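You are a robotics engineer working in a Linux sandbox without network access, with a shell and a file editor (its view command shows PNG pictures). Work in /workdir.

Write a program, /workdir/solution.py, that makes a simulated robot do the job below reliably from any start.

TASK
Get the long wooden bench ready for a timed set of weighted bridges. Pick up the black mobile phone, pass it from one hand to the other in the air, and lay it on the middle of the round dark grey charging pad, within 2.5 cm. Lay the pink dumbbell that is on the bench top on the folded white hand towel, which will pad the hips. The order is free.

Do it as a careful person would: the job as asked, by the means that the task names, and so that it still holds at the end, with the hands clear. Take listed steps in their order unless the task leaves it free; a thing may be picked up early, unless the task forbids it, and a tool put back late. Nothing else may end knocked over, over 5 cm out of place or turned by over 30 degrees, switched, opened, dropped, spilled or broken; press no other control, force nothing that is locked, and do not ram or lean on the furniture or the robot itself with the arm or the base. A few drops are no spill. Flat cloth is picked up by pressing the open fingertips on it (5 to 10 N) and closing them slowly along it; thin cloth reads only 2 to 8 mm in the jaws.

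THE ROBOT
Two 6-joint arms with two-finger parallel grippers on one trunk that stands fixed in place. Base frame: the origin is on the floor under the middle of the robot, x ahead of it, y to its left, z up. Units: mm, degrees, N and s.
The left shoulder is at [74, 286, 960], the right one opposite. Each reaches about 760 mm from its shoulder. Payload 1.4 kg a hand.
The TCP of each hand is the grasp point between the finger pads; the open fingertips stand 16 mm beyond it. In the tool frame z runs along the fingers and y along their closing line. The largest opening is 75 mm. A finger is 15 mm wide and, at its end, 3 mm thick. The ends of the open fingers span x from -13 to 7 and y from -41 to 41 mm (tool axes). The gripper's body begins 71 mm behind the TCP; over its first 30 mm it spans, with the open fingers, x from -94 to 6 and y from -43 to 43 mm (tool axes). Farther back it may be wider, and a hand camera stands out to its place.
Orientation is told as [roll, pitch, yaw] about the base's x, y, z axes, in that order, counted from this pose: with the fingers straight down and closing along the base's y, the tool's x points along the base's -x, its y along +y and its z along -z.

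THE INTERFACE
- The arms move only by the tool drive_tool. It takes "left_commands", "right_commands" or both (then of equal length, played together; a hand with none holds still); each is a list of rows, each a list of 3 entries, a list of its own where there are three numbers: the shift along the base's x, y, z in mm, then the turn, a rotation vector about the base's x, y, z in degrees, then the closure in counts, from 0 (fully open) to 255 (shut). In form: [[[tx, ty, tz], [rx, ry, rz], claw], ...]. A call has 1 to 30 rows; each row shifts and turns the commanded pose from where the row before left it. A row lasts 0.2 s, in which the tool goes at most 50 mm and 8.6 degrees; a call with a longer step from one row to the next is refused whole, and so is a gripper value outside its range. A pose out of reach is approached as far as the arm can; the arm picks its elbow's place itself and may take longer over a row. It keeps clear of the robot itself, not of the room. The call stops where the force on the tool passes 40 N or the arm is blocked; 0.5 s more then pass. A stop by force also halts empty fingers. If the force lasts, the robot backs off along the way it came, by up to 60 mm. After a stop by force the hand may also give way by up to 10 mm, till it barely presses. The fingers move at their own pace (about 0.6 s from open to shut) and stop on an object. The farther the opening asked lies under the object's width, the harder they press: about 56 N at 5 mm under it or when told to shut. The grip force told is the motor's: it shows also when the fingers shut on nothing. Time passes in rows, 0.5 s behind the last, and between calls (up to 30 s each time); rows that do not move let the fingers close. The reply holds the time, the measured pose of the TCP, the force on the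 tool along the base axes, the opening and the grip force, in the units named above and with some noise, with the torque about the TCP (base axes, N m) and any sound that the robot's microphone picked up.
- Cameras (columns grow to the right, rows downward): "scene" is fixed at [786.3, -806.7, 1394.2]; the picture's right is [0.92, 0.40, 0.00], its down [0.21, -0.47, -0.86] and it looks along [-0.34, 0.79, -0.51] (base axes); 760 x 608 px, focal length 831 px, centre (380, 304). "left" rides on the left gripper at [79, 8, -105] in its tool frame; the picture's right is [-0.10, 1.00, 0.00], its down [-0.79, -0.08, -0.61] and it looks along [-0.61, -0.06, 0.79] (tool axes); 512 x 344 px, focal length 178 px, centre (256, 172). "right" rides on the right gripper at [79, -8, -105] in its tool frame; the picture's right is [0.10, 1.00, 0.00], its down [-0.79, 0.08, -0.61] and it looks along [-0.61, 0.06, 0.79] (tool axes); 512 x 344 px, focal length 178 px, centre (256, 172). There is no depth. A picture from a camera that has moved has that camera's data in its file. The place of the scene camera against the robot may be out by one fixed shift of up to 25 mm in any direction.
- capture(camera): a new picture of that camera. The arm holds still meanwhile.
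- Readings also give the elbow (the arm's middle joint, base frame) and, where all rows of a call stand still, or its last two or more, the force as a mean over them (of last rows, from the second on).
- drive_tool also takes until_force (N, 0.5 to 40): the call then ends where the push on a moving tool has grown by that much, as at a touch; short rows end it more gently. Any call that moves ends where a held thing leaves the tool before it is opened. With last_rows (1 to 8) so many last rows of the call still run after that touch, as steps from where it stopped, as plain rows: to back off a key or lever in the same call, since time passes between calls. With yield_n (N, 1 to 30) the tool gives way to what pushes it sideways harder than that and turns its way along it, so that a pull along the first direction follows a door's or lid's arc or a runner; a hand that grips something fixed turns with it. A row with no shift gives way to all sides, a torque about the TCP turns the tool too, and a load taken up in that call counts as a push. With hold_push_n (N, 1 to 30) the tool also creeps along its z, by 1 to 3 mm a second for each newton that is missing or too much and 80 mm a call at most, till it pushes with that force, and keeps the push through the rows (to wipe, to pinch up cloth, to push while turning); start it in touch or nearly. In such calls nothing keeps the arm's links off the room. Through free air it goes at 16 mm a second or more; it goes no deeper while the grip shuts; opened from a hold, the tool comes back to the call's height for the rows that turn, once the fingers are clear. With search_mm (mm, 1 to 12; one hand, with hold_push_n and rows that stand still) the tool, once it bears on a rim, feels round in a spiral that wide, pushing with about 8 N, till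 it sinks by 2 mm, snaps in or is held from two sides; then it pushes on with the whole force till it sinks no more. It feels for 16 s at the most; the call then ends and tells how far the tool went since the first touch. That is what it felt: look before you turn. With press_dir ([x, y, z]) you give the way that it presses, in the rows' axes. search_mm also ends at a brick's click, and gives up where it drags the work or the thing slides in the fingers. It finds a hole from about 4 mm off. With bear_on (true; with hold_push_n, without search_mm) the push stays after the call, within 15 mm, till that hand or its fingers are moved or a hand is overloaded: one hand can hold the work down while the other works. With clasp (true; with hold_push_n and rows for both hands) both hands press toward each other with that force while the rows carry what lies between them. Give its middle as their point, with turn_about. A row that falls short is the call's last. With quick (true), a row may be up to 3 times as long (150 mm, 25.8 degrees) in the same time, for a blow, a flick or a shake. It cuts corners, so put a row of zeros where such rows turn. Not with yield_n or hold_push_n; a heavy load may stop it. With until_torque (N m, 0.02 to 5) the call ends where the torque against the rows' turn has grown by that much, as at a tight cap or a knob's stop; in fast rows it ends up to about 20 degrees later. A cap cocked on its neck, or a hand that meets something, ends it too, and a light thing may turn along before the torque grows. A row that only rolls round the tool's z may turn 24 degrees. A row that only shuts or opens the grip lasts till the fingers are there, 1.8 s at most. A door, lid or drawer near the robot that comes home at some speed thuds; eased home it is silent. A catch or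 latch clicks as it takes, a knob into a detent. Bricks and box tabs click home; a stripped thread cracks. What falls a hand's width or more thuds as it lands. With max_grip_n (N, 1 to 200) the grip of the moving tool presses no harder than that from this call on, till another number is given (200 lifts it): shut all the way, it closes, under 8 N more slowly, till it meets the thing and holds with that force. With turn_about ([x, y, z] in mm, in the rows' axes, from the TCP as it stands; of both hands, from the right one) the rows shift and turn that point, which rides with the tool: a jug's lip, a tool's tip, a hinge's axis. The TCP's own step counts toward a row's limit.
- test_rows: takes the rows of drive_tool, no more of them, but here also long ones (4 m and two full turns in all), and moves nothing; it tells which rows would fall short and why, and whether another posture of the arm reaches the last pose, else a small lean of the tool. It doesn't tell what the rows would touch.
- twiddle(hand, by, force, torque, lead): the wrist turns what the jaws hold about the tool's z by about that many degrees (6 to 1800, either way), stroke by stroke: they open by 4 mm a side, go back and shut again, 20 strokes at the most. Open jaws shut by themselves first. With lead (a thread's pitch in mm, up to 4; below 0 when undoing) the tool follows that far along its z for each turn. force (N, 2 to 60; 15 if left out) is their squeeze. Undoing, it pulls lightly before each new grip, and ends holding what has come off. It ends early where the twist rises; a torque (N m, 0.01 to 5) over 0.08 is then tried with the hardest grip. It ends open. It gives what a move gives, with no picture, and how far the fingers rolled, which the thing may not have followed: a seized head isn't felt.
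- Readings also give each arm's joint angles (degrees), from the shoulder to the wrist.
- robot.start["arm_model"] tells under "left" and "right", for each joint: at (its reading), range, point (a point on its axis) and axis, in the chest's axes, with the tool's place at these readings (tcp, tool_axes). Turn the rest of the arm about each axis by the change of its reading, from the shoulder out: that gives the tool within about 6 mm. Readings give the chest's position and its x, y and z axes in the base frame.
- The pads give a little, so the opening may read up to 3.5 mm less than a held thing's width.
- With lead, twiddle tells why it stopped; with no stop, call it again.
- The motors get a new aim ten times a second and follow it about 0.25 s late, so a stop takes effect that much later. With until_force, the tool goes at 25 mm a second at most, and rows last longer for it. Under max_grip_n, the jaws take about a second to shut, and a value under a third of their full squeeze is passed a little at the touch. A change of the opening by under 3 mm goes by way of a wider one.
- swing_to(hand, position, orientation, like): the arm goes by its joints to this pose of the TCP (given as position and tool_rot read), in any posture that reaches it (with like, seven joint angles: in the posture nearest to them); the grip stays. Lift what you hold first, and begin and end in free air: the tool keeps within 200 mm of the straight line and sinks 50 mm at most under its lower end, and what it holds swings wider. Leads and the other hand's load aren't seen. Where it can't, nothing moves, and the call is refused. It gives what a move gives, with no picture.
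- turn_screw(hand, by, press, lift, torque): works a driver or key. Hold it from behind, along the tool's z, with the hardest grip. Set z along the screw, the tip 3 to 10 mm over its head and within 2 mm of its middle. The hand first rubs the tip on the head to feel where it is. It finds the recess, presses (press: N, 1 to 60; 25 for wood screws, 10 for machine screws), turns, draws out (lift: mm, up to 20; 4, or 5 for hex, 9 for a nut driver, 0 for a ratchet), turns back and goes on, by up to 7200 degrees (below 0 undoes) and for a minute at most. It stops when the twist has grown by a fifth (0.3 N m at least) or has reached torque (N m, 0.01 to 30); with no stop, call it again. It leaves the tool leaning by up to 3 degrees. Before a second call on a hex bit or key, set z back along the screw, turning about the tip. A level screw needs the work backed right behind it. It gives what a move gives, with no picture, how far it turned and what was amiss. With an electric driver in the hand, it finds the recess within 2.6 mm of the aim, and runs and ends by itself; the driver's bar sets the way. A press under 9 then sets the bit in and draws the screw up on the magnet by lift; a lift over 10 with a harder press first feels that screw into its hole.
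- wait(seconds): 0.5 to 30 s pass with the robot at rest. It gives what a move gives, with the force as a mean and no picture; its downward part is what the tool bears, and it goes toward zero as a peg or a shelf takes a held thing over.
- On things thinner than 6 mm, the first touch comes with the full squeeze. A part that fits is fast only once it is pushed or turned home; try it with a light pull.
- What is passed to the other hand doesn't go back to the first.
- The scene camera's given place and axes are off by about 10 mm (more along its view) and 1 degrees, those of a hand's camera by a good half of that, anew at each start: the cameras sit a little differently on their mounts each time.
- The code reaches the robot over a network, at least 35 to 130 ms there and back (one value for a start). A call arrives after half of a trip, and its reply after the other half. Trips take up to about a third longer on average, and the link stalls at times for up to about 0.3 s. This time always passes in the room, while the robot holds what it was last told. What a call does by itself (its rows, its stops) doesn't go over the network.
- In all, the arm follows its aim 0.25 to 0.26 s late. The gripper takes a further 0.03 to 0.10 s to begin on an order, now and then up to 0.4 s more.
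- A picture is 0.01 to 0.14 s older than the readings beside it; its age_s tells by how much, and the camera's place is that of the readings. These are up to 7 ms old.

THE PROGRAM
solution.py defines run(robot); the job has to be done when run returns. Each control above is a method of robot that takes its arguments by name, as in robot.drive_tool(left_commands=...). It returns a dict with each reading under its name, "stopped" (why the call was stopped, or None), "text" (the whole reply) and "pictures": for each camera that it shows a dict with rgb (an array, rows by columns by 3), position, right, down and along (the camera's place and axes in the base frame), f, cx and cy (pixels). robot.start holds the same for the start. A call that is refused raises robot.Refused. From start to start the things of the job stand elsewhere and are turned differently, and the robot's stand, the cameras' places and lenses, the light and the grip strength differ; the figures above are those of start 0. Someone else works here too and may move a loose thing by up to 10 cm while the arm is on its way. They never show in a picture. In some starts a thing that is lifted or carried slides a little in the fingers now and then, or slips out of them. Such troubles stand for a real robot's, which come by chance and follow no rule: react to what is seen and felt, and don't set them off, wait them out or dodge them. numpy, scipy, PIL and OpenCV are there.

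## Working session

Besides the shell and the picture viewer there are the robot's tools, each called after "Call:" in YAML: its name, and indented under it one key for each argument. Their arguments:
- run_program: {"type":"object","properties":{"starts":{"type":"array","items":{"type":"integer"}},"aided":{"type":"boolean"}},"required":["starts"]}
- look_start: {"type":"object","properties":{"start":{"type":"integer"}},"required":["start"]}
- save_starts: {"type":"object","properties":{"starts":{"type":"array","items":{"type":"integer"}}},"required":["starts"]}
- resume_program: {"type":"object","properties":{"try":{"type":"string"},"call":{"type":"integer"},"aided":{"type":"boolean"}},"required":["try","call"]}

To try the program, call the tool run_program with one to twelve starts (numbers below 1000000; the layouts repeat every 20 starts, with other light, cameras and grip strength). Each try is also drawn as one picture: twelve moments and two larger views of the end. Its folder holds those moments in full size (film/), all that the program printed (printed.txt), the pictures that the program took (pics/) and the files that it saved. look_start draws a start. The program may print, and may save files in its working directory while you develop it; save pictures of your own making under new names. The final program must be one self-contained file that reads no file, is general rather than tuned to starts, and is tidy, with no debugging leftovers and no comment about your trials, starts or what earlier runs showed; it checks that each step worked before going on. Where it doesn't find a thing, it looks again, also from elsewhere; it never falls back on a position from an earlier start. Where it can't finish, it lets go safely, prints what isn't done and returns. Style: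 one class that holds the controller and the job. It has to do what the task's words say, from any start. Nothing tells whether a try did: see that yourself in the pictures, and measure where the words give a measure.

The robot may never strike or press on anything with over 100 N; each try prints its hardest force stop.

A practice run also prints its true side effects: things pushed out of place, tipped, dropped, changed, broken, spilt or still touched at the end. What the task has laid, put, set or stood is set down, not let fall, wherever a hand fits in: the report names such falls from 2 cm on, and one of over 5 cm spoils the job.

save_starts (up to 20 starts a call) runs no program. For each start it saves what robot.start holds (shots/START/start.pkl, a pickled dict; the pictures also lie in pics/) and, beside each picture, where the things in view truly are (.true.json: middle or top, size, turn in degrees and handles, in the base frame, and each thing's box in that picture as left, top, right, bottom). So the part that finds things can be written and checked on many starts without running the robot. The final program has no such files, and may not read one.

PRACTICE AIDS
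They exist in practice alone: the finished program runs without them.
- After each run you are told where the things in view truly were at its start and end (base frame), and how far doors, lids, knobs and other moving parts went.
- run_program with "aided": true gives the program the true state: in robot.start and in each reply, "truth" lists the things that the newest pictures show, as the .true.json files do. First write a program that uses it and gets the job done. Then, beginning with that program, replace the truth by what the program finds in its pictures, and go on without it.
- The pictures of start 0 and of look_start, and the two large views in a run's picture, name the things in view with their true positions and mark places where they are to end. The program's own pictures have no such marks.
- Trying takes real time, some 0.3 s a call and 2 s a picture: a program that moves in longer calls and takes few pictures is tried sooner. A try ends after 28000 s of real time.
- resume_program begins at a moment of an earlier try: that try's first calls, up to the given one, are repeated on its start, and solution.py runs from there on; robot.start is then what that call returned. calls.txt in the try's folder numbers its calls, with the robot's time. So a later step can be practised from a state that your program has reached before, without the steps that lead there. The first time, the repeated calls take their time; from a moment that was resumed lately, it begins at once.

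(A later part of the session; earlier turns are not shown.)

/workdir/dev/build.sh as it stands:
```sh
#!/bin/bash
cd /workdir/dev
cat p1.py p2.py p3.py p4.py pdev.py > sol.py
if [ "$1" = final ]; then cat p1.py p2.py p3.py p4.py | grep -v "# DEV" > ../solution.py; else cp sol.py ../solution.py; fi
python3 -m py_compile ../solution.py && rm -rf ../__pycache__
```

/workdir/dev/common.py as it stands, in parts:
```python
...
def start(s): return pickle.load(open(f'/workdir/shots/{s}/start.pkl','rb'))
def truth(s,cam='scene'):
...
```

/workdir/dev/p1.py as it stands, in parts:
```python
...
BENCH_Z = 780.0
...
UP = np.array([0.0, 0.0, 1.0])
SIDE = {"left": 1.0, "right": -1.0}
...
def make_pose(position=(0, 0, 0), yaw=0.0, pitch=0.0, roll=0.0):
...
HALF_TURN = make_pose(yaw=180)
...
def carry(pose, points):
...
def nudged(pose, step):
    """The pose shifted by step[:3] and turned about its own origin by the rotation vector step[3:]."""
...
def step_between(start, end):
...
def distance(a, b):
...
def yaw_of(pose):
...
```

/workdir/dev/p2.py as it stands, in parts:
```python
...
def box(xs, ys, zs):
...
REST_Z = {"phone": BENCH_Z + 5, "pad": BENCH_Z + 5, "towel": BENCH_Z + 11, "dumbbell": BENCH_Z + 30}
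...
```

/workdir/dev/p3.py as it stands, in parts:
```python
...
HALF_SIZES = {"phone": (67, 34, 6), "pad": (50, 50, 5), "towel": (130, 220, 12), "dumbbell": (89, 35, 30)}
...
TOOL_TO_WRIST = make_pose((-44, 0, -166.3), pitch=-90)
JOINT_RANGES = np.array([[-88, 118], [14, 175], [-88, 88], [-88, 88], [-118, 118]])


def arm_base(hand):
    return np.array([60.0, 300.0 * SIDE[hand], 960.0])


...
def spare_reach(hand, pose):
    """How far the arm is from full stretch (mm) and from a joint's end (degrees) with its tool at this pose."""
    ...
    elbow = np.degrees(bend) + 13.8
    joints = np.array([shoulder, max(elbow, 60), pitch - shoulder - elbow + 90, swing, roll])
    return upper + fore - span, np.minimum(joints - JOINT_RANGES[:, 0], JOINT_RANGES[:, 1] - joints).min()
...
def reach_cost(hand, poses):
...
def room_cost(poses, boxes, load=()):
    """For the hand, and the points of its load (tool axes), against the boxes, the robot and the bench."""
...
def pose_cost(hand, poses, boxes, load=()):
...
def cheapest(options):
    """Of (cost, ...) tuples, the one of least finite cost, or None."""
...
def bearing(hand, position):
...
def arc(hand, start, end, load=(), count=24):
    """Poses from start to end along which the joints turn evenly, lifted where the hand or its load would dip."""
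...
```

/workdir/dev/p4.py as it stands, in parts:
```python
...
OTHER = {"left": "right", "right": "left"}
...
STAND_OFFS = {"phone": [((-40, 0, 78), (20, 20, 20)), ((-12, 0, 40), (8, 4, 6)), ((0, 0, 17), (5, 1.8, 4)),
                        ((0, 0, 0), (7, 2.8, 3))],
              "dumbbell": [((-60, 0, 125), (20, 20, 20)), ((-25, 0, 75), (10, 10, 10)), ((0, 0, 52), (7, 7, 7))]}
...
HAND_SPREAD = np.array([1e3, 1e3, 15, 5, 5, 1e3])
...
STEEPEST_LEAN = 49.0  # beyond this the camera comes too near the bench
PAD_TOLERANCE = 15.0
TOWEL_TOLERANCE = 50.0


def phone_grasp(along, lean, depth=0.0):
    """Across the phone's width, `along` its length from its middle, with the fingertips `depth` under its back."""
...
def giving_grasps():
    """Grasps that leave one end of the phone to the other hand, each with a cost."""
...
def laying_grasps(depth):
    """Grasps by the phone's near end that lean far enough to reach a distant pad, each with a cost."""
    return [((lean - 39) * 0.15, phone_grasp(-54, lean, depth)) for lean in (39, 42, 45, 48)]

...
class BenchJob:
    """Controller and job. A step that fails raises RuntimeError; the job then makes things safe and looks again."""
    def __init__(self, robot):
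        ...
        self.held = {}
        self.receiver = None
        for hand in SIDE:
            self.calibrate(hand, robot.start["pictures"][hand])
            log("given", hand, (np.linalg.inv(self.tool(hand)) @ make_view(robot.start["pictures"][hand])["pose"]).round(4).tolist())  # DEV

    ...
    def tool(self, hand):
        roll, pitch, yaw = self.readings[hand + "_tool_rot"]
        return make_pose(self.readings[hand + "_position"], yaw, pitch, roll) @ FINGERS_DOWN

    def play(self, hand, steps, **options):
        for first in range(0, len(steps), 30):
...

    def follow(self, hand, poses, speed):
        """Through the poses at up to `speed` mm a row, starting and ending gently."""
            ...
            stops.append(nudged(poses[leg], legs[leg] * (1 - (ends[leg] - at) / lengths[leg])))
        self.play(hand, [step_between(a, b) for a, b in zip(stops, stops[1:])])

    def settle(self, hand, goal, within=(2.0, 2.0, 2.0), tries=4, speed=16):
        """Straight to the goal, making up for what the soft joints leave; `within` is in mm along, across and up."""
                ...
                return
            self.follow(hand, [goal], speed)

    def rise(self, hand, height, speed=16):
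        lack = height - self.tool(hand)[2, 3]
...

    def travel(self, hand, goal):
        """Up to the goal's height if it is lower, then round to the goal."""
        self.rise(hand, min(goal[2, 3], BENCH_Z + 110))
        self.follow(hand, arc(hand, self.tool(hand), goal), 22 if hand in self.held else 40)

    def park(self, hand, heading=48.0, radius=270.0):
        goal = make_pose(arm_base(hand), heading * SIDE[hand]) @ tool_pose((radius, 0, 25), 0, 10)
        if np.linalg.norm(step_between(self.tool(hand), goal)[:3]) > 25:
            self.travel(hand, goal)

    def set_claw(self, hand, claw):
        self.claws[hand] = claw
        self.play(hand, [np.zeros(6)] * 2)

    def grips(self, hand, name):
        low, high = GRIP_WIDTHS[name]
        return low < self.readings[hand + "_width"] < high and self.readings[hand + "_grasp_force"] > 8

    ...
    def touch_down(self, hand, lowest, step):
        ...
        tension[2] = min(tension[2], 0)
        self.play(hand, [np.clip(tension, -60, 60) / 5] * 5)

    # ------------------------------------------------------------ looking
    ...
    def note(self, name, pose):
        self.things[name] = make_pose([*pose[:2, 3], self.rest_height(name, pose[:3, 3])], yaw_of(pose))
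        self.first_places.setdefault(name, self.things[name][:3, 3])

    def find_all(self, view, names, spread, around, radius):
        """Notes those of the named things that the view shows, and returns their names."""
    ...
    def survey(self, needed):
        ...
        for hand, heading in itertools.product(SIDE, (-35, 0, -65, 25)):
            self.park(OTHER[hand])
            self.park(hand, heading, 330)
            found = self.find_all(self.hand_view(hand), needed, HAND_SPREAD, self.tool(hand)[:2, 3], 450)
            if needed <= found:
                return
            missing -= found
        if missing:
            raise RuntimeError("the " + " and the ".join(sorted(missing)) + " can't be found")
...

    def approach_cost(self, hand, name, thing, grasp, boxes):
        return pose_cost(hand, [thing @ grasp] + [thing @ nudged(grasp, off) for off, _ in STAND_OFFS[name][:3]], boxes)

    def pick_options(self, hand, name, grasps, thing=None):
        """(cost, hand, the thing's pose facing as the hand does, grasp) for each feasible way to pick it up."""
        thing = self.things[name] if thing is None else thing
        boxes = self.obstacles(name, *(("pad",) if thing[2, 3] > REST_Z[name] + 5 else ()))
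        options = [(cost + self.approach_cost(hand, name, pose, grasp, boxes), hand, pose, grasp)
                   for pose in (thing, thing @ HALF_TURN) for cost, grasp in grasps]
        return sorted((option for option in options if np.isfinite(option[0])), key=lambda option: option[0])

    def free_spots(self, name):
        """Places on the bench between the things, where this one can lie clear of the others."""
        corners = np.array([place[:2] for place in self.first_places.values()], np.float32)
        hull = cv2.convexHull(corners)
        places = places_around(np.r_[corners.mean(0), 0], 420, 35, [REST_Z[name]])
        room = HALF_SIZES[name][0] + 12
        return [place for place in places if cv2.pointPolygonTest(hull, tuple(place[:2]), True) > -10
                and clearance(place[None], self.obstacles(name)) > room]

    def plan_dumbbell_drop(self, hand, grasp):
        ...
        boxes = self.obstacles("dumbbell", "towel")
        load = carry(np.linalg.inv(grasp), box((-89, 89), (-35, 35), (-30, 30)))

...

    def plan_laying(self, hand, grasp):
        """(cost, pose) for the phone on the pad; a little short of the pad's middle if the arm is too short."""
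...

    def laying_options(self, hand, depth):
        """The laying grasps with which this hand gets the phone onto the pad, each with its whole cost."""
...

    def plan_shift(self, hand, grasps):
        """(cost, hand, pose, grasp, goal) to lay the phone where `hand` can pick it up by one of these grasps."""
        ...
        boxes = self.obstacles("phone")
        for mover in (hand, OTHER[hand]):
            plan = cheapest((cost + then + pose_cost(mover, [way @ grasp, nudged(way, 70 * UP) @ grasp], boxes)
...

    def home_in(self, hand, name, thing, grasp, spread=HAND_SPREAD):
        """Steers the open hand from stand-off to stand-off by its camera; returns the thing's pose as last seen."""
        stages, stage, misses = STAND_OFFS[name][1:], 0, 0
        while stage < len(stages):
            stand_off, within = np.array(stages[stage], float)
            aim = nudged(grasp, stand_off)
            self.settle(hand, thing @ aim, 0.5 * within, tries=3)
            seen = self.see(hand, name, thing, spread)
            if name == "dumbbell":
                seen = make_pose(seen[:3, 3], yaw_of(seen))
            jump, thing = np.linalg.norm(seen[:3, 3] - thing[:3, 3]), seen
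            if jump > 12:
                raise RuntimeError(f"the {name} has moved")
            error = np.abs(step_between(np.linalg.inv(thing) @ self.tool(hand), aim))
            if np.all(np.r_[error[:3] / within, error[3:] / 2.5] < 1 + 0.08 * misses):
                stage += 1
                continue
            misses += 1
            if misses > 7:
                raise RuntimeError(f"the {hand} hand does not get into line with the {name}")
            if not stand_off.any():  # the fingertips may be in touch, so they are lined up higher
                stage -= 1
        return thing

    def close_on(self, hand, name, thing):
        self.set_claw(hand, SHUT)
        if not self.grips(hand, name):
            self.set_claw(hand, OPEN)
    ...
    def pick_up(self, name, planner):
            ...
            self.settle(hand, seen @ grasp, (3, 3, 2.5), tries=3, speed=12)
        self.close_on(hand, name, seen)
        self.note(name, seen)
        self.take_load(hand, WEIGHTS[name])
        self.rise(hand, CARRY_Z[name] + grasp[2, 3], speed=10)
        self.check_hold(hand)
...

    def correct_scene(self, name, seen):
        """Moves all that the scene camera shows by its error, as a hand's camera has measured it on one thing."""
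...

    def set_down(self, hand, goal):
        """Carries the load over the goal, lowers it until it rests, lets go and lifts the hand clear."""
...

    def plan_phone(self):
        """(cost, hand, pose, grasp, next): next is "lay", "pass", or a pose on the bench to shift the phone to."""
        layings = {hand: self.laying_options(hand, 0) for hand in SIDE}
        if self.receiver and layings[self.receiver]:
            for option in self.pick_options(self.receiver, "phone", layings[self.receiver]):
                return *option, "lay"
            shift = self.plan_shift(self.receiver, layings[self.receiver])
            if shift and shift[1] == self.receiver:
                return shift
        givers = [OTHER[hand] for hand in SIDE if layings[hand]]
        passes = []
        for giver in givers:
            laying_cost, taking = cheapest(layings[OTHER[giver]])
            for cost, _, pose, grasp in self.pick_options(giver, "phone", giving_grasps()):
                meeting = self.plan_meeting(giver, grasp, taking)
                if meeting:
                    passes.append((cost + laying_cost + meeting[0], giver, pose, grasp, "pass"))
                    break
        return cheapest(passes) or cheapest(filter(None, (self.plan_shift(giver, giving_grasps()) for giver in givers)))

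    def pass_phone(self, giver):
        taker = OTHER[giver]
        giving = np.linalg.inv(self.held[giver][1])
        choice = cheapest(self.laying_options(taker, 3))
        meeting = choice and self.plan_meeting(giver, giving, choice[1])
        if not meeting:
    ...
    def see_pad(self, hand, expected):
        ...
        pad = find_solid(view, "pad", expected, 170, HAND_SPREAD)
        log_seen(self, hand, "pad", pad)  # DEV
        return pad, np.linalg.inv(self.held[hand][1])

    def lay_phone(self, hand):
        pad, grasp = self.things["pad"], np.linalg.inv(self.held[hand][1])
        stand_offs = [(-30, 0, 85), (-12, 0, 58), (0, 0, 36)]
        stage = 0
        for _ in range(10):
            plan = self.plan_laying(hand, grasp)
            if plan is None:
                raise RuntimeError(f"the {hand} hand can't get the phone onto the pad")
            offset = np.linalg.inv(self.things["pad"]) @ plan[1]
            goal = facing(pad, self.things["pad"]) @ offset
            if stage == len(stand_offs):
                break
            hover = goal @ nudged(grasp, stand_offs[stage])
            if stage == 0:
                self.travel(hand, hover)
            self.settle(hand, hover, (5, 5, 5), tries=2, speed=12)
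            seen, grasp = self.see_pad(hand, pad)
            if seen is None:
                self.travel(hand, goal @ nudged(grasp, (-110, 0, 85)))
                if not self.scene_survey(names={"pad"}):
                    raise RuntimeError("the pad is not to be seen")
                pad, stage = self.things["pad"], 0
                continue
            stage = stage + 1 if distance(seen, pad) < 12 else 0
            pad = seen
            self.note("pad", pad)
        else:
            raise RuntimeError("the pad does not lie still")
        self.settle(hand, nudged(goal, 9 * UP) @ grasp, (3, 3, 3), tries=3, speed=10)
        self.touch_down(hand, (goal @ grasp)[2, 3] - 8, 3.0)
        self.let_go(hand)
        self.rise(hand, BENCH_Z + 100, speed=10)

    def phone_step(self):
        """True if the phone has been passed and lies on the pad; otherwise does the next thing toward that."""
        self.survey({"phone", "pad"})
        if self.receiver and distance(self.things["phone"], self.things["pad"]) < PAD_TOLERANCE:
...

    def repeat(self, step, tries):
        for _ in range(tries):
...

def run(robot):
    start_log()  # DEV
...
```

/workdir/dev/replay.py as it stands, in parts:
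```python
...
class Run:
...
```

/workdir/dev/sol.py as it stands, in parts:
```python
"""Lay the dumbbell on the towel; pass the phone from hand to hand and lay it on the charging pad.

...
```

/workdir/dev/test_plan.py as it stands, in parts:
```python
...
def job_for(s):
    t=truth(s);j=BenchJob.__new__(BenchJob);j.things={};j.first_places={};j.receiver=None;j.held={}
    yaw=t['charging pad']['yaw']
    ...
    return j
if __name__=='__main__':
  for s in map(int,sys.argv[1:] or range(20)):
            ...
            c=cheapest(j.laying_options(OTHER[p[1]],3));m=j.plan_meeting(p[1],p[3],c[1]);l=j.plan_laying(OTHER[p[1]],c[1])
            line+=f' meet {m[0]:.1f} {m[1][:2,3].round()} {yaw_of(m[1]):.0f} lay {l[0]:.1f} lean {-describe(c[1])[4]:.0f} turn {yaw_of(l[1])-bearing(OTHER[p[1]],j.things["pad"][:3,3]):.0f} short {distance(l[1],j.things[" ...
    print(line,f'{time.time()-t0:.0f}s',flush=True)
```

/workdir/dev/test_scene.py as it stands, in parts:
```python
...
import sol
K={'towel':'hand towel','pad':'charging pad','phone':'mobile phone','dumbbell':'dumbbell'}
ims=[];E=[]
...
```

```bash
cd /workdir/dev; cat > ed.py <<'EOF'
def sub(f,a,b):
    p=open(f).read(); assert p.count(a)==1,(f,a,p.count(a)); open(f,'w').write(p.replace(a,b))
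def between(f,a,b,new):
    p=open(f).read(); i=p.index(a); j=p.index(b,i) if b else len(p); open(f,'w').write(p[:i]+new+p[j:])
EOF
python3 - <<'EOF'
from ed import *
sub('p3.py','max(elbow, 60)','elbow')
sub('p3.py','JOINT_RANGES = np.array([[-88, 118], [14, 175], [-88, 88], [-88, 88], [-118, 118]])','JOINT_RANGES = np.array([[-88, 118], [-88, 175], [-88, 88], [-88, 88], [-118, 118]])  # shoulder to roll')
f='p4.py'
sub(f,'PAD_TOLERANCE = 15.0','PAD_TOLERANCE = 19.0')
sub(f,'''        self.receiver = None
''','''        self.receiver = None
        self.attempt = None
        self.failed_attempts = []
''')
between(f,'    def play(','    def follow(','''    def play(self, hand, steps):
        """Drives the hand by these steps; False if its arm falls short on the way."""
        for first in range(0, len(steps), 30):
            rows = [[step[:3].tolist(), step[3:].tolist(), self.claws[hand]] for step in steps[first:first + 30]]
            self.readings = self.robot.drive_tool(**{hand + "_commands": rows})
            log_move(self.readings, hand, np.sum(steps[first:first + 30], axis=0))  # DEV
            if self.readings["stopped"] or "out of reach" in self.readings["text"]:
                self.aims[hand] = self.tool(hand)
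                if self.readings["stopped"]:
                    raise RuntimeError(f"the {hand} hand was stopped: {self.readings['stopped']}")
                return False
        for step in steps:
            self.aims[hand] = nudged(self.aims[hand], step)
        return True

''')
sub(f,'        self.play(hand, [step_between(a, b) for a, b in zip(stops, stops[1:])])','        return self.play(hand, [step_between(a, b) for a, b in zip(stops, stops[1:])])')
sub(f,'''                return
            self.follow(hand, [goal], speed)
''','''                return
            if not self.follow(hand, [goal], speed):
                return
''')
between(f,'    def travel(','    def park(','''    def travel(self, hand, goal):
        """Up to the goal's height if it is lower, then round to the goal."""
        self.rise(hand, min(goal[2, 3], BENCH_Z + 110))
        load = carry(self.held[hand][1], box_of(self.held[hand][0])) if hand in self.held else ()
        for _ in range(3):
            if self.follow(hand, arc(hand, self.tool(hand), goal, load), 22 if hand in self.held else 40):
                return
            error = step_between(self.tool(hand), goal)
            if np.linalg.norm(error[:3]) < 25 and np.linalg.norm(error[3:]) < 8:
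                return
        raise RuntimeError(f"the {hand} arm does not reach")

''')
sub(f,'''        self.play(hand, [np.clip(tension, -60, 60) / 5] * 5)
''','''        most = np.repeat([25, 4], 3)
        self.play(hand, [np.clip(tension, -most, most) / 5] * 5)
''')
sub('p3.py','def arm_base(','''def box_of(name):
    return box(*[(-half, half) for half in HALF_SIZES[name]])


def arm_base(''')
sub(f,'box((-89, 89), (-35, 35), (-30, 30)))','box_of("dumbbell"))')
between(f,'    def approach_cost(','    def free_spots(','''    def approach_cost(self, hand, name, thing, grasp, boxes):
        offsets = [(0, 0, 0), (0, 0, 60)] + [offset for offset, _ in STAND_OFFS[name][:2]]
        return pose_cost(hand, [thing @ nudged(grasp, offset) for offset in offsets], boxes)

    def failures_with(self, hand, pose):
        """How often a pick-up with this hand at about this pose has gone wrong."""
        steps = [step_between(pose, other) for owner, other in self.failed_attempts if owner == hand]
        return sum(np.linalg.norm(step[:3]) < 25 and np.linalg.norm(step[3:]) < 4.5 for step in steps)

    def pick_options(self, hand, name, grasps, thing=None):
        """(cost, hand, the thing's pose facing as the hand does, grasp) for each feasible way to pick it up."""
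        thing = self.things[name] if thing is None else thing
        boxes = self.obstacles(name, *(("pad",) if thing[2, 3] > REST_Z[name] + 5 else ()))
        options = [(cost + self.approach_cost(hand, name, pose, grasp, boxes)
                    + 2 * self.failures_with(hand, pose @ grasp), hand, pose, grasp)
                   for pose in (thing, thing @ HALF_TURN) for cost, grasp in grasps]
        return sorted((option for option in options if np.isfinite(option[0])), key=lambda option: option[0])

''')
between(f,'    def plan_laying(','    def laying_options(','''    def plan_laying(self, hand, grasp, seen=None):
        """(cost, the phone's pose in the pad's frame); tipped up or a little short where the arm needs that."""
        pad = self.things["pad"]
        boxes = self.obstacles("phone", "pad")
        load = carry(np.linalg.inv(grasp), box_of("phone"))
        spare_lean = STEEPEST_LEAN - np.degrees(np.arccos(-grasp[2, 2]))
        tips = [tip for tip in (0, 3, 6, 9) if tip <= spare_lean] or [spare_lean]
        options = []
        for turn, tip, short in itertools.product(range(-60, 61, 6), tips, (3, 8, 13, 17)):
            goal = make_pose(yaw=bearing(hand, pad[:3, 3]) + turn) @ make_pose(
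                (-short, 0, 10 + 54 * np.sin(np.radians(abs(tip)))), pitch=-tip)
            poses = [goal @ grasp, nudged(goal, 30 * UP) @ grasp]
            cost = reach_cost(hand, [(pad if seen is None else seen) @ pose for pose in poses])
            if np.isfinite(cost):
                cost += room_cost([pad @ pose for pose in poses], boxes, load)
                options.append((cost + 0.01 * abs(turn) + 0.25 * abs(tip) + 0.4 * (short - 3), goal))
        return cheapest(options)

''')
sub(f,'''        self.things[name] = make_pose([*pose[:2, 3], self.rest_height(name, pose[:3, 3])], yaw_of(pose))
''','''        yaw = 0.0 if name == "pad" else yaw_of(pose)
        self.things[name] = make_pose([*pose[:2, 3], self.rest_height(name, pose[:3, 3])], yaw)
''')
between(f,'    def home_in(','    def close_on(','''    def home_in(self, hand, name, thing, grasp, spread=HAND_SPREAD):
        """Steers the open hand from stand-off to stand-off by its camera; returns the thing's pose as last seen."""
        stages, stage, misses = STAND_OFFS[name][1:], 0, 0
        while stage < len(stages):
            stand_off, within = np.array(stages[stage], float)
            aim = nudged(grasp, stand_off)
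            if not stand_off.any():
                self.settle(hand, thing @ nudged(aim, 11 * UP), (4, 1.4, 4), tries=3)
            self.settle(hand, thing @ aim, 0.5 * within, tries=3)
            seen = self.see(hand, name, thing, spread)
            if name == "dumbbell":
                seen = make_pose(seen[:3, 3], yaw_of(seen))
            jump, thing = np.linalg.norm(seen[:3, 3] - thing[:3, 3]), seen
            if jump > 22:
                raise RuntimeError(f"the {name} has moved")
            error = np.abs(step_between(np.linalg.inv(thing) @ self.tool(hand), aim))
            if np.all(np.r_[error[:3] / within, error[3:] / 2.5] < 1 + 0.08 * misses):
                stage += 1
                continue
            misses += 1
            if misses > 7:
                raise RuntimeError(f"the {hand} hand does not get into line with the {name}")
            if not stand_off.any():  # the fingertips may be in touch, so they are lined up higher
                stage -= 1
        return thing

''')
sub(f,'''            self.park(OTHER[hand])
            self.travel(hand, pose @ nudged(grasp, STAND_OFFS[name][0][0]))
            seen = self.see(hand, name, pose)
            if look == 0:
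                self.correct_scene(name, seen)
            self.note(name, seen)
''','''            self.attempt = hand, pose @ grasp
            self.park(OTHER[hand])
            self.travel(hand, pose @ nudged(grasp, STAND_OFFS[name][0][0]))
            seen = self.see(hand, name, pose)
            if look == 0:
                self.scene_survey(names={name})
            self.align(name, seen, 25 if look else 70)
''')
sub(f,'''        self.close_on(hand, name, seen)
        self.note(name, seen)
''','''        self.close_on(hand, name, seen)
        self.attempt = None
        self.align(name, seen, 25)
''')
between(f,'    def correct_scene(','    def set_down(','')
sub(f,'    def find_all(','''    def align(self, name, seen, most):
        """Notes a thing where a hand's camera shows it. A small difference is the map's error, so all goes along."""
        shift = (seen[:3, 3] - self.things[name][:3, 3]) * [1, 1, 0]
        if np.linalg.norm(shift) < most and np.linalg.norm(self.scene_shift + shift) < 75:
            self.scene_shift += shift
            self.things = {other: nudged(pose, shift) for other, pose in self.things.items()}
            self.first_places = {other: place + shift for other, place in self.first_places.items()}
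        self.note(name, seen)

    def find_all(''')
between(f,'    def plan_phone(','    def pass_phone(','''    def plan_phone(self):
        """(cost, hand, pose, grasp, next): next is "lay", "pass", or a pose on the bench to shift the phone to."""
        layings = {hand: self.laying_options(hand, 0) for hand in ([self.receiver] if self.receiver else SIDE)}
        layings = {hand: options for hand, options in layings.items() if options}
        if self.receiver in layings:
            plan = cheapest((*option, "lay") for option in self.pick_options(self.receiver, "phone", layings[self.receiver]))
            plan = plan or self.plan_shift([self.receiver], self.receiver, layings[self.receiver])
            if plan:
                return plan
        plans = []
        for taker in sorted(layings, key=lambda hand: cheapest(layings[hand])[0]):
            laying_cost, taking = cheapest(layings[taker])
            for cost, giver, pose, grasp in self.pick_options(OTHER[taker], "phone", giving_grasps()):
                meeting = self.plan_meeting(giver, grasp, taking)
                if meeting:
                    plans.append((cost + laying_cost + meeting[0], giver, pose, grasp, "pass"))
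                    break
        for taker in layings:
            least = cheapest(layings[taker])[0] + SHIFT_COST
            if not plans or cheapest(plans)[0] > least:
                shift = self.plan_shift([OTHER[taker], taker], OTHER[taker], giving_grasps())
                plans += [(shift[0] + least, *shift[1:])] if shift else []
        return cheapest(plans)

''')
sub(f,'def plan_shift(self, hand, grasps):','def plan_shift(self, movers, hand, grasps):')
sub(f,'for mover in (hand, OTHER[hand]):','for mover in movers:')
sub(f,'TOWEL_TOLERANCE = 50.0\n','TOWEL_TOLERANCE = 50.0\nSHIFT_COST = 6.0  # of first laying the phone down at a handier place\n')
sub(f,'''        log_seen(self, hand, "pad", pad)  # DEV
        return pad, np.linalg.inv(self.held[hand][1])
''','''        log_seen(self, hand, "pad", pad)  # DEV
        return None if pad is None else pad @ make_pose(yaw=-yaw_of(pad)), np.linalg.inv(self.held[hand][1])
''')
between(f,'    def lay_phone(','    def phone_step(','''    def lay_phone(self, hand):
        pad, grasp = self.things["pad"], np.linalg.inv(self.held[hand][1])
        stand_offs = [(-40, 0, 80), (-15, 0, 58), (-4, 0, 36)]
        stage = 0
        for _ in range(10):
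            plan = self.plan_laying(hand, grasp, pad)
            if plan is None:
                raise RuntimeError(f"the {hand} hand can't get the phone onto the pad")
            log("laying", round(plan[0], 1), plan[1][:3, 3], euler(plan[1]), spare_reach(hand, pad @ plan[1] @ grasp))  # DEV
            if stage == len(stand_offs):
                break
            hover = pad @ plan[1] @ nudged(grasp, stand_offs[stage])
            if stage == 0:
                self.travel(hand, hover)
            self.settle(hand, hover, (5, 5, 5), tries=2, speed=12)
            seen, grasp = self.see_pad(hand, pad)
            if seen is None:
                self.travel(hand, pad @ plan[1] @ nudged(grasp, (-110, 0, 85)))
                if not self.scene_survey(names={"pad"}):
                    raise RuntimeError("the pad is not to be seen")
                pad, stage = self.things["pad"], 0
                continue
            stage = stage + 1 if distance(seen, pad) < (12 if stage else 25) else 0
            pad = seen
            self.align("pad", pad, 35)
        else:
            raise RuntimeError("the pad does not lie still")
        goal = pad @ plan[1]
        self.settle(hand, nudged(goal, 9 * UP) @ grasp, (3, 3, 3), tries=3, speed=10)
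        if np.linalg.norm((self.tool(hand) @ np.linalg.inv(grasp) - goal)[:3, 3]) > 25:
            raise RuntimeError(f"the {hand} hand does not get down to the pad")
        self.touch_down(hand, (goal @ grasp)[2, 3] - 8, 3.0)
        self.let_go(hand)
        self.rise(hand, BENCH_Z + 100, speed=10)

''')
between(f,'    def repeat(','def run(robot)','''    def clear_up(self):
        for _ in range(4):
            try:
                return self.make_safe()
            except (RuntimeError, self.robot.Refused) as trouble:
                print(f"Trouble while clearing up: {trouble}.")

    def repeat(self, step):
        """Takes the step until it finds its work done; False if it never does."""
        for _ in range(8):
            self.attempt = None
            try:
                if step():
                    return True
            except (RuntimeError, self.robot.Refused) as trouble:
                print(f"Trouble: {trouble}.")
                self.failed_attempts += [self.attempt] if self.attempt else []
                self.clear_up()
        return False

    def run(self):
        self.scene_survey(self.robot.start["pictures"]["scene"])
        steps = {"the dumbbell is not on the towel": self.dumbbell_step,
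                 "the phone is not passed and laid on the pad": self.phone_step}
        for _ in range(2):  # the second round makes sure that both still hold
            undone = [lack for lack, step in steps.items() if not self.repeat(step)]
        if undone:
            self.clear_up()
        print("Not done: " + "; ".join(undone) + "." if undone else "Done.")


''')
sub('test_plan.py','j.receiver=None;','j.receiver=None;j.failed_attempts=[];')
sub('test_plan.py','''turn {yaw_of(l[1])-bearing(OTHER[p[1]],j.things["pad"][:3,3]):.0f} short {distance(l[1],j.things["pad"]):.0f}''','''turn {yaw_of(l[1])-bearing(OTHER[p[1]],j.things["pad"][:3,3]):.0f} tip {-euler(l[1])[1]:.0f} short {distance(l[1],np.eye(4)):.0f} spare {spare_reach(OTHER[p[1]],j.things["pad"]@l[1]@c[1])[0]:.0f}''')
EOF
./build.sh; python3 test_plan.py
```

```text
 0 db left   1.2 lean/roll [-30.   0.] off   0 yaw  -60 3s | right  2.6 [-50. -32.] pass meet 0.3 [ 457. -175.] 96 lay 1.1 lean 48 turn 24 tip -0 short 3 spare 35 gap 37 4s
 1 db left   0.6 lean/roll [-20.   0.] off   0 yaw  -75 2s | right  0.6 [-50. -32.] pass meet 0.3 [ 444. -116.] 96 lay 0.3 lean 39 turn 18 tip -0 short 3 spare 52 gap 21 3s
 2 db left   1.2 lean/roll [-20.  11.] off   0 yaw  -75 2s | right  2.7 [-50. -32.] pass meet 0.4 [ 489. -106.] 96 lay 1.1 lean 48 turn 24 tip -0 short 3 spare 35 gap 37 2s
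 3 db left   1.2 lean/roll [-20. -11.] off   0 yaw   75 2s | right  0.8 [-50. -32.] pass meet 0.3 [467. -90.] 96 lay 0.5 lean 39 turn 12 tip -0 short 3 spare 43 gap 21 3s
 4 db left   1.1 lean/roll [-20.   0.] off   0 yaw    0 2s | right  0.4 [-50. -32.] pass meet 0.2 [ 466. -100.] 96 lay 0.1 lean 39 turn 12 tip -0 short 3 spare 67 gap 21 4s
 5 db left   3.4 lean/roll [-37.  25.] off   0 yaw  -75 1s | right  8.3 [-10. -15.] shift 2s
 6 db left   0.8 lean/roll [-20.   0.] off   0 yaw  -75 2s | right  5.4 [48. 25.] pass meet 0.1 [451. -96.] -84 lay 0.2 lean 39 turn 18 tip -0 short 3 spare 80 gap 23 3s
 7 db left   4.8 lean/roll [-20.   0.] off   0 yaw  120 2s | right  0.6 [-50. -32.] pass meet 0.4 [395. 124.] 96 lay 0.3 lean 39 turn 30 tip -0 short 3 spare 229 gap 21 3s
 8 db left   2.5 lean/roll [-20.   0.] off   0 yaw  -75 2s | right  6.1 [48. 25.] pass meet 0.1 [428. -57.] -72 lay 0.2 lean 39 turn 18 tip -0 short 3 spare 80 gap 23 3s
 9 db left   2.3 lean/roll [-20. -11.] off   0 yaw   75 2s | right  2.5 [-50. -32.] pass meet 0.2 [ 480. -142.] 96 lay 1.1 lean 48 turn 24 tip -0 short 3 spare 35 gap 37 2s
10 db left   0.7 lean/roll [-20.   0.] off   0 yaw    0 1s | right  0.9 [-50. -32.] pass meet 0.3 [475. -82.] 96 lay 0.5 lean 39 turn 12 tip -0 short 3 spare 43 gap 21 3s
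11 db left   5.9 lean/roll [-37. -25.] off   0 yaw   60 1s | right  6.4 [-50. -32.] pass meet 0.4 [ 445. -158.] 96 lay 5.4 lean 45 turn 6 tip -0 short 3 spare 15 gap 32 3s
12 db left   1.0 lean/roll [-20.   0.] off   0 yaw    0 2s | right  2.6 [-50. -32.] pass meet 0.3 [ 475. -148.] 96 lay 1.1 lean 48 turn 24 tip -0 short 3 spare 35 gap 37 3s
13 db left   0.2 lean/roll [-20.   0.] off   0 yaw  -75 3s | right  5.5 [48. 25.] pass meet 0.1 [ 424. -129.] -84 lay 0.2 lean 39 turn 18 tip -0 short 3 spare 80 gap 23 4s
14 db left   1.4 lean/roll [-40.   0.] off   0 yaw  -75 2s | right  2.5 [-50. -32.] pass meet 0.3 [ 494. -112.] 96 lay 1.1 lean 48 turn 24 tip -0 short 3 spare 35 gap 37 2s
15 db left   1.2 lean/roll [-30.   0.] off   0 yaw  -60 2s | right  6.0 [-10. -15.] shift 4s
16 db left   1.2 lean/roll [-30.   0.] off   0 yaw  -60 2s | right  2.4 [-50. -32.] pass meet 0.2 [ 483. -109.] 96 lay 1.1 lean 48 turn 24 tip -0 short 3 spare 35 gap 37 2s
17 db left   0.2 lean/roll [-20.   0.] off   0 yaw  120 2s | right  4.1 [-52. -44.] pass meet 3.0 [390. 234.] 96 lay 0.2 lean 39 turn 18 tip -0 short 3 spare 201 gap 45 3s
18 db left   0.9 lean/roll [-20.   0.] off   0 yaw    0 2s | right  2.5 [-50. -32.] pass meet 0.2 [ 488. -132.] 96 lay 1.1 lean 48 turn 24 tip -0 short 3 spare 35 gap 37 3s
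19 db left   0.3 lean/roll [-20.   0.] off   0 yaw  -75 2s | right  6.1 [-10. -15.] shift 3s
```

```bash
cd /workdir/dev; python3 - <<'EOF'
from ed import *
f='p4.py'
sub(f,'[((lean - 39) * 0.15, phone_grasp(-54, lean, depth)) for lean in (39, 42, 45, 48)]','[(cost, phone_grasp(-54, lean, depth)) for cost, lean in [(0.0, 39), (0.3, 42), (1.3, 45), (3.0, 48)]]')
sub(f,'0.25 * abs(tip)','0.15 * abs(tip)')
sub(f,'SHIFT_COST = 6.0','SHIFT_COST = 7.5')
from common import *
for s in (0,7):
  for cam in ('scene','left','right'):
    for k,v in truth(s,cam).items():
        if cam=='scene' or k not in truth(s): print(s,k,v.get('centre') or v.get('top'),v.get('size'),v.get('yaw'))
EOF
cat > fake.py <<'EOF'
"""A kinematic stand-in for the robot, with true poses in place of pictures: tests planning and recovery."""
import sys,time,io,contextlib
from common import truth
import sol
from sol import *
inv=np.linalg.inv
class Refused(Exception): pass
class Fake:
    Refused=Refused
    def __init__(s,layout,seed,slips=None):
        s.rng=r=np.random.default_rng(seed);t=truth(layout);yaw=t['charging pad']['yaw'];s.T={}
        for n,k in [('towel','hand towel'),('pad','charging pad'),('phone','mobile phone'),('dumbbell','dumbbell')]:
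            p=t[k].get('centre') or t[k]['top'];s.T[n]=make_pose([*p[:2],REST_Z[n]],t[k].get('yaw',yaw))
        s.timer=(s.T['pad']@make_pose((15,-240,34)),(42,92,39))
        s.cmd={'left':tool_pose((268,58,996)),'right':tool_pose((240,-488,994))};s.meas={h:p.copy() for h,p in s.cmd.items()};s.free={h:p[:3,3].copy() for h,p in s.cmd.items()}
        s.err={h:(np.clip(r.normal(0,2.8,3),-6,6),np.clip(r.normal(0,.8,3),-1.5,1.5)) for h in SIDE};s.scene=np.r_[r.normal(0,15,2),0]
        s.claw={h:0 for h in SIDE};s.hold={};s.time=0;s.events=[];s.gap={};s.short=0;s.passed=[];s.calls=0
        s.slips=r.integers(0,3) if slips is None else slips;s.moves=r.integers(0,2)
        s.start=s.reply(None,'');s.start['pictures']={k:k for k in('left','right','scene')}
    def true(s,h,pose=None):
        pose=s.meas[h] if pose is None else pose
        w=make_pose((0,0,-200));p=pose@w@nudged(np.eye(4),np.r_[0,0,0,s.err[h][0]])@inv(w)
        b=make_pose(arm_base(h));return b@nudged(np.eye(4),np.r_[0,0,0,s.err[h][1]])@inv(b)@p
    def support(s,pts,skip=()):
        z=np.full(len(pts),BENCH_Z)
        for n in('towel','pad','phone'):
            if n in skip: continue
            l=carry(inv(s.T[n]),pts)
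            inside=np.hypot(l[:,0],l[:,1])<54 if n=='pad' else np.all(np.abs(l[:,:2])<({'towel':(125,215),'phone':(67,33.5)}[n]),1)
            z[inside]=np.maximum(z[inside],s.T[n][2,3]+(9 if n=='towel' else 5))
        return z
    def body(s,n): return box(np.linspace(-67,67,12),(-33,0,33),(-5,)) if n=='phone' else box((-70,70),(-15,15),(-30,))
    def drop(s,n,why):
        p=s.T[n];q=make_pose(p[:3,3],yaw_of(p))
        if why=='slip': q=q@make_pose((s.rng.normal(0,22),s.rng.normal(0,10),0),s.rng.normal(0,18))
        z=s.support(carry(q,s.body(n)),('phone',));c=s.support(q[None,:3,3],('phone',))[0]
        q[2,3]=(z.max() if c>BENCH_Z else (z.max()+2*BENCH_Z)/3)+(5 if n=='phone' else 30)
        if why=='slip' or p[2,3]-q[2,3]>14: s.events.append(f'{why}:{n}:{p[2,3]-q[2,3]:.0f}')
        s.T[n]=q
    def reply(s,stopped,text):
        r={'stopped':stopped,'text':text,'time_s':s.time,'pictures':{k:k for k in('left','right','scene')}}
        for h,p in s.meas.items():
            r[h+'_position']=p[:3,3].round(1).tolist();r[h+'_tool_rot']=euler(p@FINGERS_DOWN).tolist();r[h+'_force']=[0,0,0]
            r[h+'_width']=75 if not s.claw[h] else {'phone':66,'dumbbell':33}[s.hold[h][0]] if h in s.hold else 0;r[h+'_grasp_force']=50*bool(s.claw[h])
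            r[h+'_elbow']=(arm_base(h)+.35*(p[:3,3]-arm_base(h))+200*UP).tolist()
        if text: r[text]=''
        return r
    def capture(s,camera): return s.reply(None,'')
    def note(s,k,v): s.gap[k]=min(s.gap.get(k,99),v)
    def drive_tool(s,**kw):
        (key,rows),=kw.items();h=key.split('_')[0];s.calls+=1;s.time+=.6
        if any(np.linalg.norm(a)>50 or np.linalg.norm(b)>8.6 for a,b,c in rows): raise Refused('long step')
        for a,b,claw in rows:
            s.time+=.2;new=nudged(s.cmd[h],np.r_[a,b]);st,j=spare_reach(h,new)
            if st<-1 or j<-.5: s.short+=1;return s.reply(None,f'out of reach {st:.0f} {j:.0f}')
            s.cmd[h]=new;name=s.hold.get(h,(None,))[0]
            s.free[h]=np.clip(s.free[h],new[:3,3]-[2.5,2,5],new[:3,3]+[2.5,2,5]);m=new.copy();m[:3,3]=s.free[h]-(18 if name=='dumbbell' else 4 if name else 0)*UP
            t=s.true(h,m);tips=carry(t,HAND_POINTS[:4]);air=('phone',) if any(v[0]=='phone' for v in s.hold.values()) or s.claw[h] else ()
            old=carry(s.true(h),HAND_POINTS[:4])
            sup=s.support(tips*[1,1,1],air+(('towel',) if name=='dumbbell' else ()));sup=np.where(sup>old[:,2]+1,BENCH_Z,sup);lack=(sup-tips[:,2]).max()
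            if name and OTHER[h] not in s.hold:
                pts=carry(t@s.hold[h][1],s.body(name));lack=max(lack,(s.support(pts,('phone',))-pts[:,2]).max())
            m[2,3]+=max(lack,0);s.note('press',-max(lack,0));s.meas[h]=m;t=s.true(h)
            if name and OTHER[h] not in s.hold: s.T[name]=t@s.hold[h][1]
            pts=carry(t,HAND_POINTS);allp=np.vstack([pts]+([carry(s.T[name],box_of(name))] if name else []))
            s.note('timer',clearance(allp,[s.timer]));s.note('robot',clearance(allp,[(p,np.array(k)-12) for p,k in ROBOT_BOXES]));s.note('bench',pts[12:,2].min()-BENCH_Z)
            s.note('towel',clearance(pts[12:],[(s.T['towel'],(125,215,11))]))
            if name!='dumbbell': s.note('dumbbell',clearance(allp[12:],[(s.T['dumbbell'],(89,35,30))]))
            o=s.true(OTHER[h]);s.note('hands',clearance(pts,[(o@make_pose((-44,0,-130)),(50,55,70)),(o@make_pose((86,0,-114)),(15,20,15)),(o@make_pose((-5,0,-20)),(12,45,36))]))
            if claw and not s.claw[h]:
                for n in('phone','dumbbell'):
                    l=inv(s.T[n])@t;tip=carry(l,HAND_POINTS[:4])[:,2].min()
                    if (abs(l[1,3])<5 and abs(l[0,3])<64 and -15<tip<1 if n=='phone' else abs(l[0,3])<30 and abs(l[1,3])<18 and tip<0 and abs(l[2,3])<25) and abs(l[1,1])>.98: s.hold[h]=(n,inv(l))
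            if not claw and h in s.hold:
                n=s.hold.pop(h)[0]
                if OTHER[h] in s.hold: s.passed.append(h[0]+'>')
                else: s.drop(n,'fall');s.passed+=[h[0]+'.'] if n=='phone' else []
            s.claw[h]=claw
            if s.slips and name=='phone' and h in s.hold and len(s.hold)==1 and s.T[name][2,3]>840 and s.rng.random()<.022:
                s.slips-=1;del s.hold[h];s.drop(name,'slip');s.passed.append(h[0]+'!');return s.reply('the held thing left the tool','')
            if s.moves and not s.hold and s.rng.random()<.004:
                n=min(('phone','dumbbell'),key=lambda n:distance(s.T[n],t));q=nudged(s.T[n],np.r_[s.rng.uniform(-70,70,2),0,0,0,s.rng.normal(0,15)])
                if q[2,3]<REST_Z[n]+1 and t[2,3]>880 and q[0,3]>280 and clearance(carry(q,box(np.linspace(-1,1,5)*HALF_SIZES[n][0],(-35,35),(0,))),[(s.T[k],HALF_SIZES[k]) for k in s.T if k!=n]+[s.timer])>10: s.T[n]=q;s.moves=0;s.events.append('moved:'+n)
        return s.reply(None,'')
def rig(F):
    def look(view,n):
        h=view['hand'];p=s=F.T[n]
        if h=='scene': return nudged(make_pose(p[:3,3],yaw_of(p)),F.scene+view['pose'][:3,3]-[786,-807,1394]+F.rng.normal(0,1.5,3))
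        p=F.meas[h]@inv(F.true(h))@p;l=carry(inv(view['pose']),p[:3,3])
        if l[2]<20 or abs(l[0]/l[2])>1.3 or abs(l[1]/l[2])>.9: return None
        return nudged(p,np.r_[F.rng.normal(0,.4,3),F.rng.normal(0,.3,3)])
    sol.make_view=lambda pic,pose=None:{'hand':pic,'pose':make_pose((786,-807,1394)) if pose is None else pose}
    sol.blank_body=sol.blank_out=lambda *a,**k:None;sol.project=lambda *a:None
    sol.find_phone=lambda v,e,sp:look(v,'phone');sol.find_solid=lambda v,n,e,r,sp:look(v,n);sol.find_towel=lambda v,n,r:look(v,'towel')
    BenchJob.calibrate=lambda *a:None;sol.DEBUG[:]=[('',0,0,0,np.zeros(3))]
def trial(a):
    layout,seed=a;F=Fake(layout,seed);rig(F);sol.LOG[0]=open(f'/workdir/out/fake/{layout}_{seed}.txt','w');msg=[]
    sol.print=lambda *a,**k:(print(*a,file=sol.LOG[0]),msg.append(a[0]) if 'file' not in k else 0)
    t0=time.time();BenchJob(F).run();sol.LOG[0].close()
    d,e=distance(F.T['phone'],F.T['pad']),distance(F.T['dumbbell'],F.T['towel'])
    ok=d<25 and e<60 and any('>' in p for p in F.passed)
    msg=[m.replace('Trouble: ','')[:50] for m in msg if 'left the tool' not in m and m!='Done.']
    near={k:round(v) for k,v in F.gap.items() if v<{'press':-22,'towel':-2,'hands':2}.get(k,4)}
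    return ok,bool(msg or near or F.short>2 or d>15 or any('fall' in x for x in F.events)),f'{layout}_{seed} {"ok" if ok else "FAIL"} {d:.0f} {e:.0f} {"".join(F.passed)} t={F.time:.0f} short={F.short} {near or ""} {" ".join(F.events)} {sorted(set(msg)) or ""}{len(msg) or ""}'
if __name__=='__main__':
    import os,multiprocessing as mp;os.makedirs('/workdir/out/fake',exist_ok=True)
    jobs=[tuple(map(int,a.split('_'))) for a in sys.argv[1:]] if '_' in sys.argv[1] else [(k%20,k) for k in range(int(sys.argv[1]),int(sys.argv[2]))]
    n=0
    for ok,odd,line in mp.Pool(2).imap(trial,jobs):
        n+=ok
        if odd or not ok or len(jobs)<6: print(line,flush=True)
    print(n,'of',len(jobs))
EOF
./build.sh; export OMP_NUM_THREADS=1; time python3 fake.py 0 20
```

```text
0 mobile phone [443.0, -282.0, 785.0] [134.0, 67.0, 10.0] 0.0
0 charging pad [630.0, -80.0, 790.0] [90.0, 90.0] 0.0
0 dumbbell [335.0, -137.0, 810.0] [178.0, 69.0, 60.0] -110.0
0 hand towel [560.0, 220.0, 791.0] None None
0 phone start key [496.0, -296.0, 790.0] None None
0 phone reset key [496.0, -268.0, 790.0] None None
0 trainer plunger [610.0, -530.0, 833.0] None None
0 finger press trainer [610.0, -530.0, 797.0] [75.0, 95.0, 34.0] 0.0
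0 left bench drawer [503.0, 100.0, 649.0] None None
0 middle bench drawer [503.0, -430.0, 649.0] None None
0 timer dial [640.0, -370.0, 855.0] None None
7 mobile phone [419.0, 57.0, 785.0] [134.0, 67.0, 10.0] 45.0
7 charging pad [502.0, 318.0, 790.0] [90.0, 90.0] 45.0
7 dumbbell [279.0, 199.0, 810.0] [178.0, 69.0, 60.0] 137.0
7 hand towel [240.0, 481.0, 791.0] None None
7 left bench drawer [285.0, 356.0, 649.0] None None
7 phone reset key [447.0, 104.0, 790.0] None None
7 phone start key [466.0, 84.0, 790.0] None None
7 timer start key [634.0, 193.0, 844.0] None None
2_2 FAIL 94 4 r!r>l! t=142 short=0  slip:phone:65 slip:phone:86 ['Not done: the phone is not passed and laid on the ', 'no hand can get at the phone.']15
3_3 FAIL 138 4 r>l.l.l.r>l.l.l.l.l.l.l.l.l.l.l.l. t=890 short=13 {'timer': -22} moved:phone ['Not done: the phone is not passed and laid on the ', "the left hand can't get the phone onto the pad.", 'the left hand does not get into line with the phon']17
5_5 ok 5 6 r.l>r. t=213 short=0  moved:dumbbell ['the left hand missed the dumbbell.']3
6_6 ok 4 28 r.r>l. t=188 short=0   ['the phone does not lie still.']1
10_10 FAIL 76 19 r>l! t=127 short=0  slip:phone:90 ['Not done: the phone is not passed and laid on the ', 'no hand can get at the phone.']16
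11_11 FAIL 266 406  t=431 short=0   ['Not done: the dumbbell is not on the towel; the ph', 'no hand can get at the phone.', 'the left hand missed the dumbbell.']33
12_12 ok 2 7 r!r>l. t=123 short=0 {'timer': -13} slip:phone:74 
16 of 20
real	3m45.312s
user	7m12.759s
sys	0m0.251s
```

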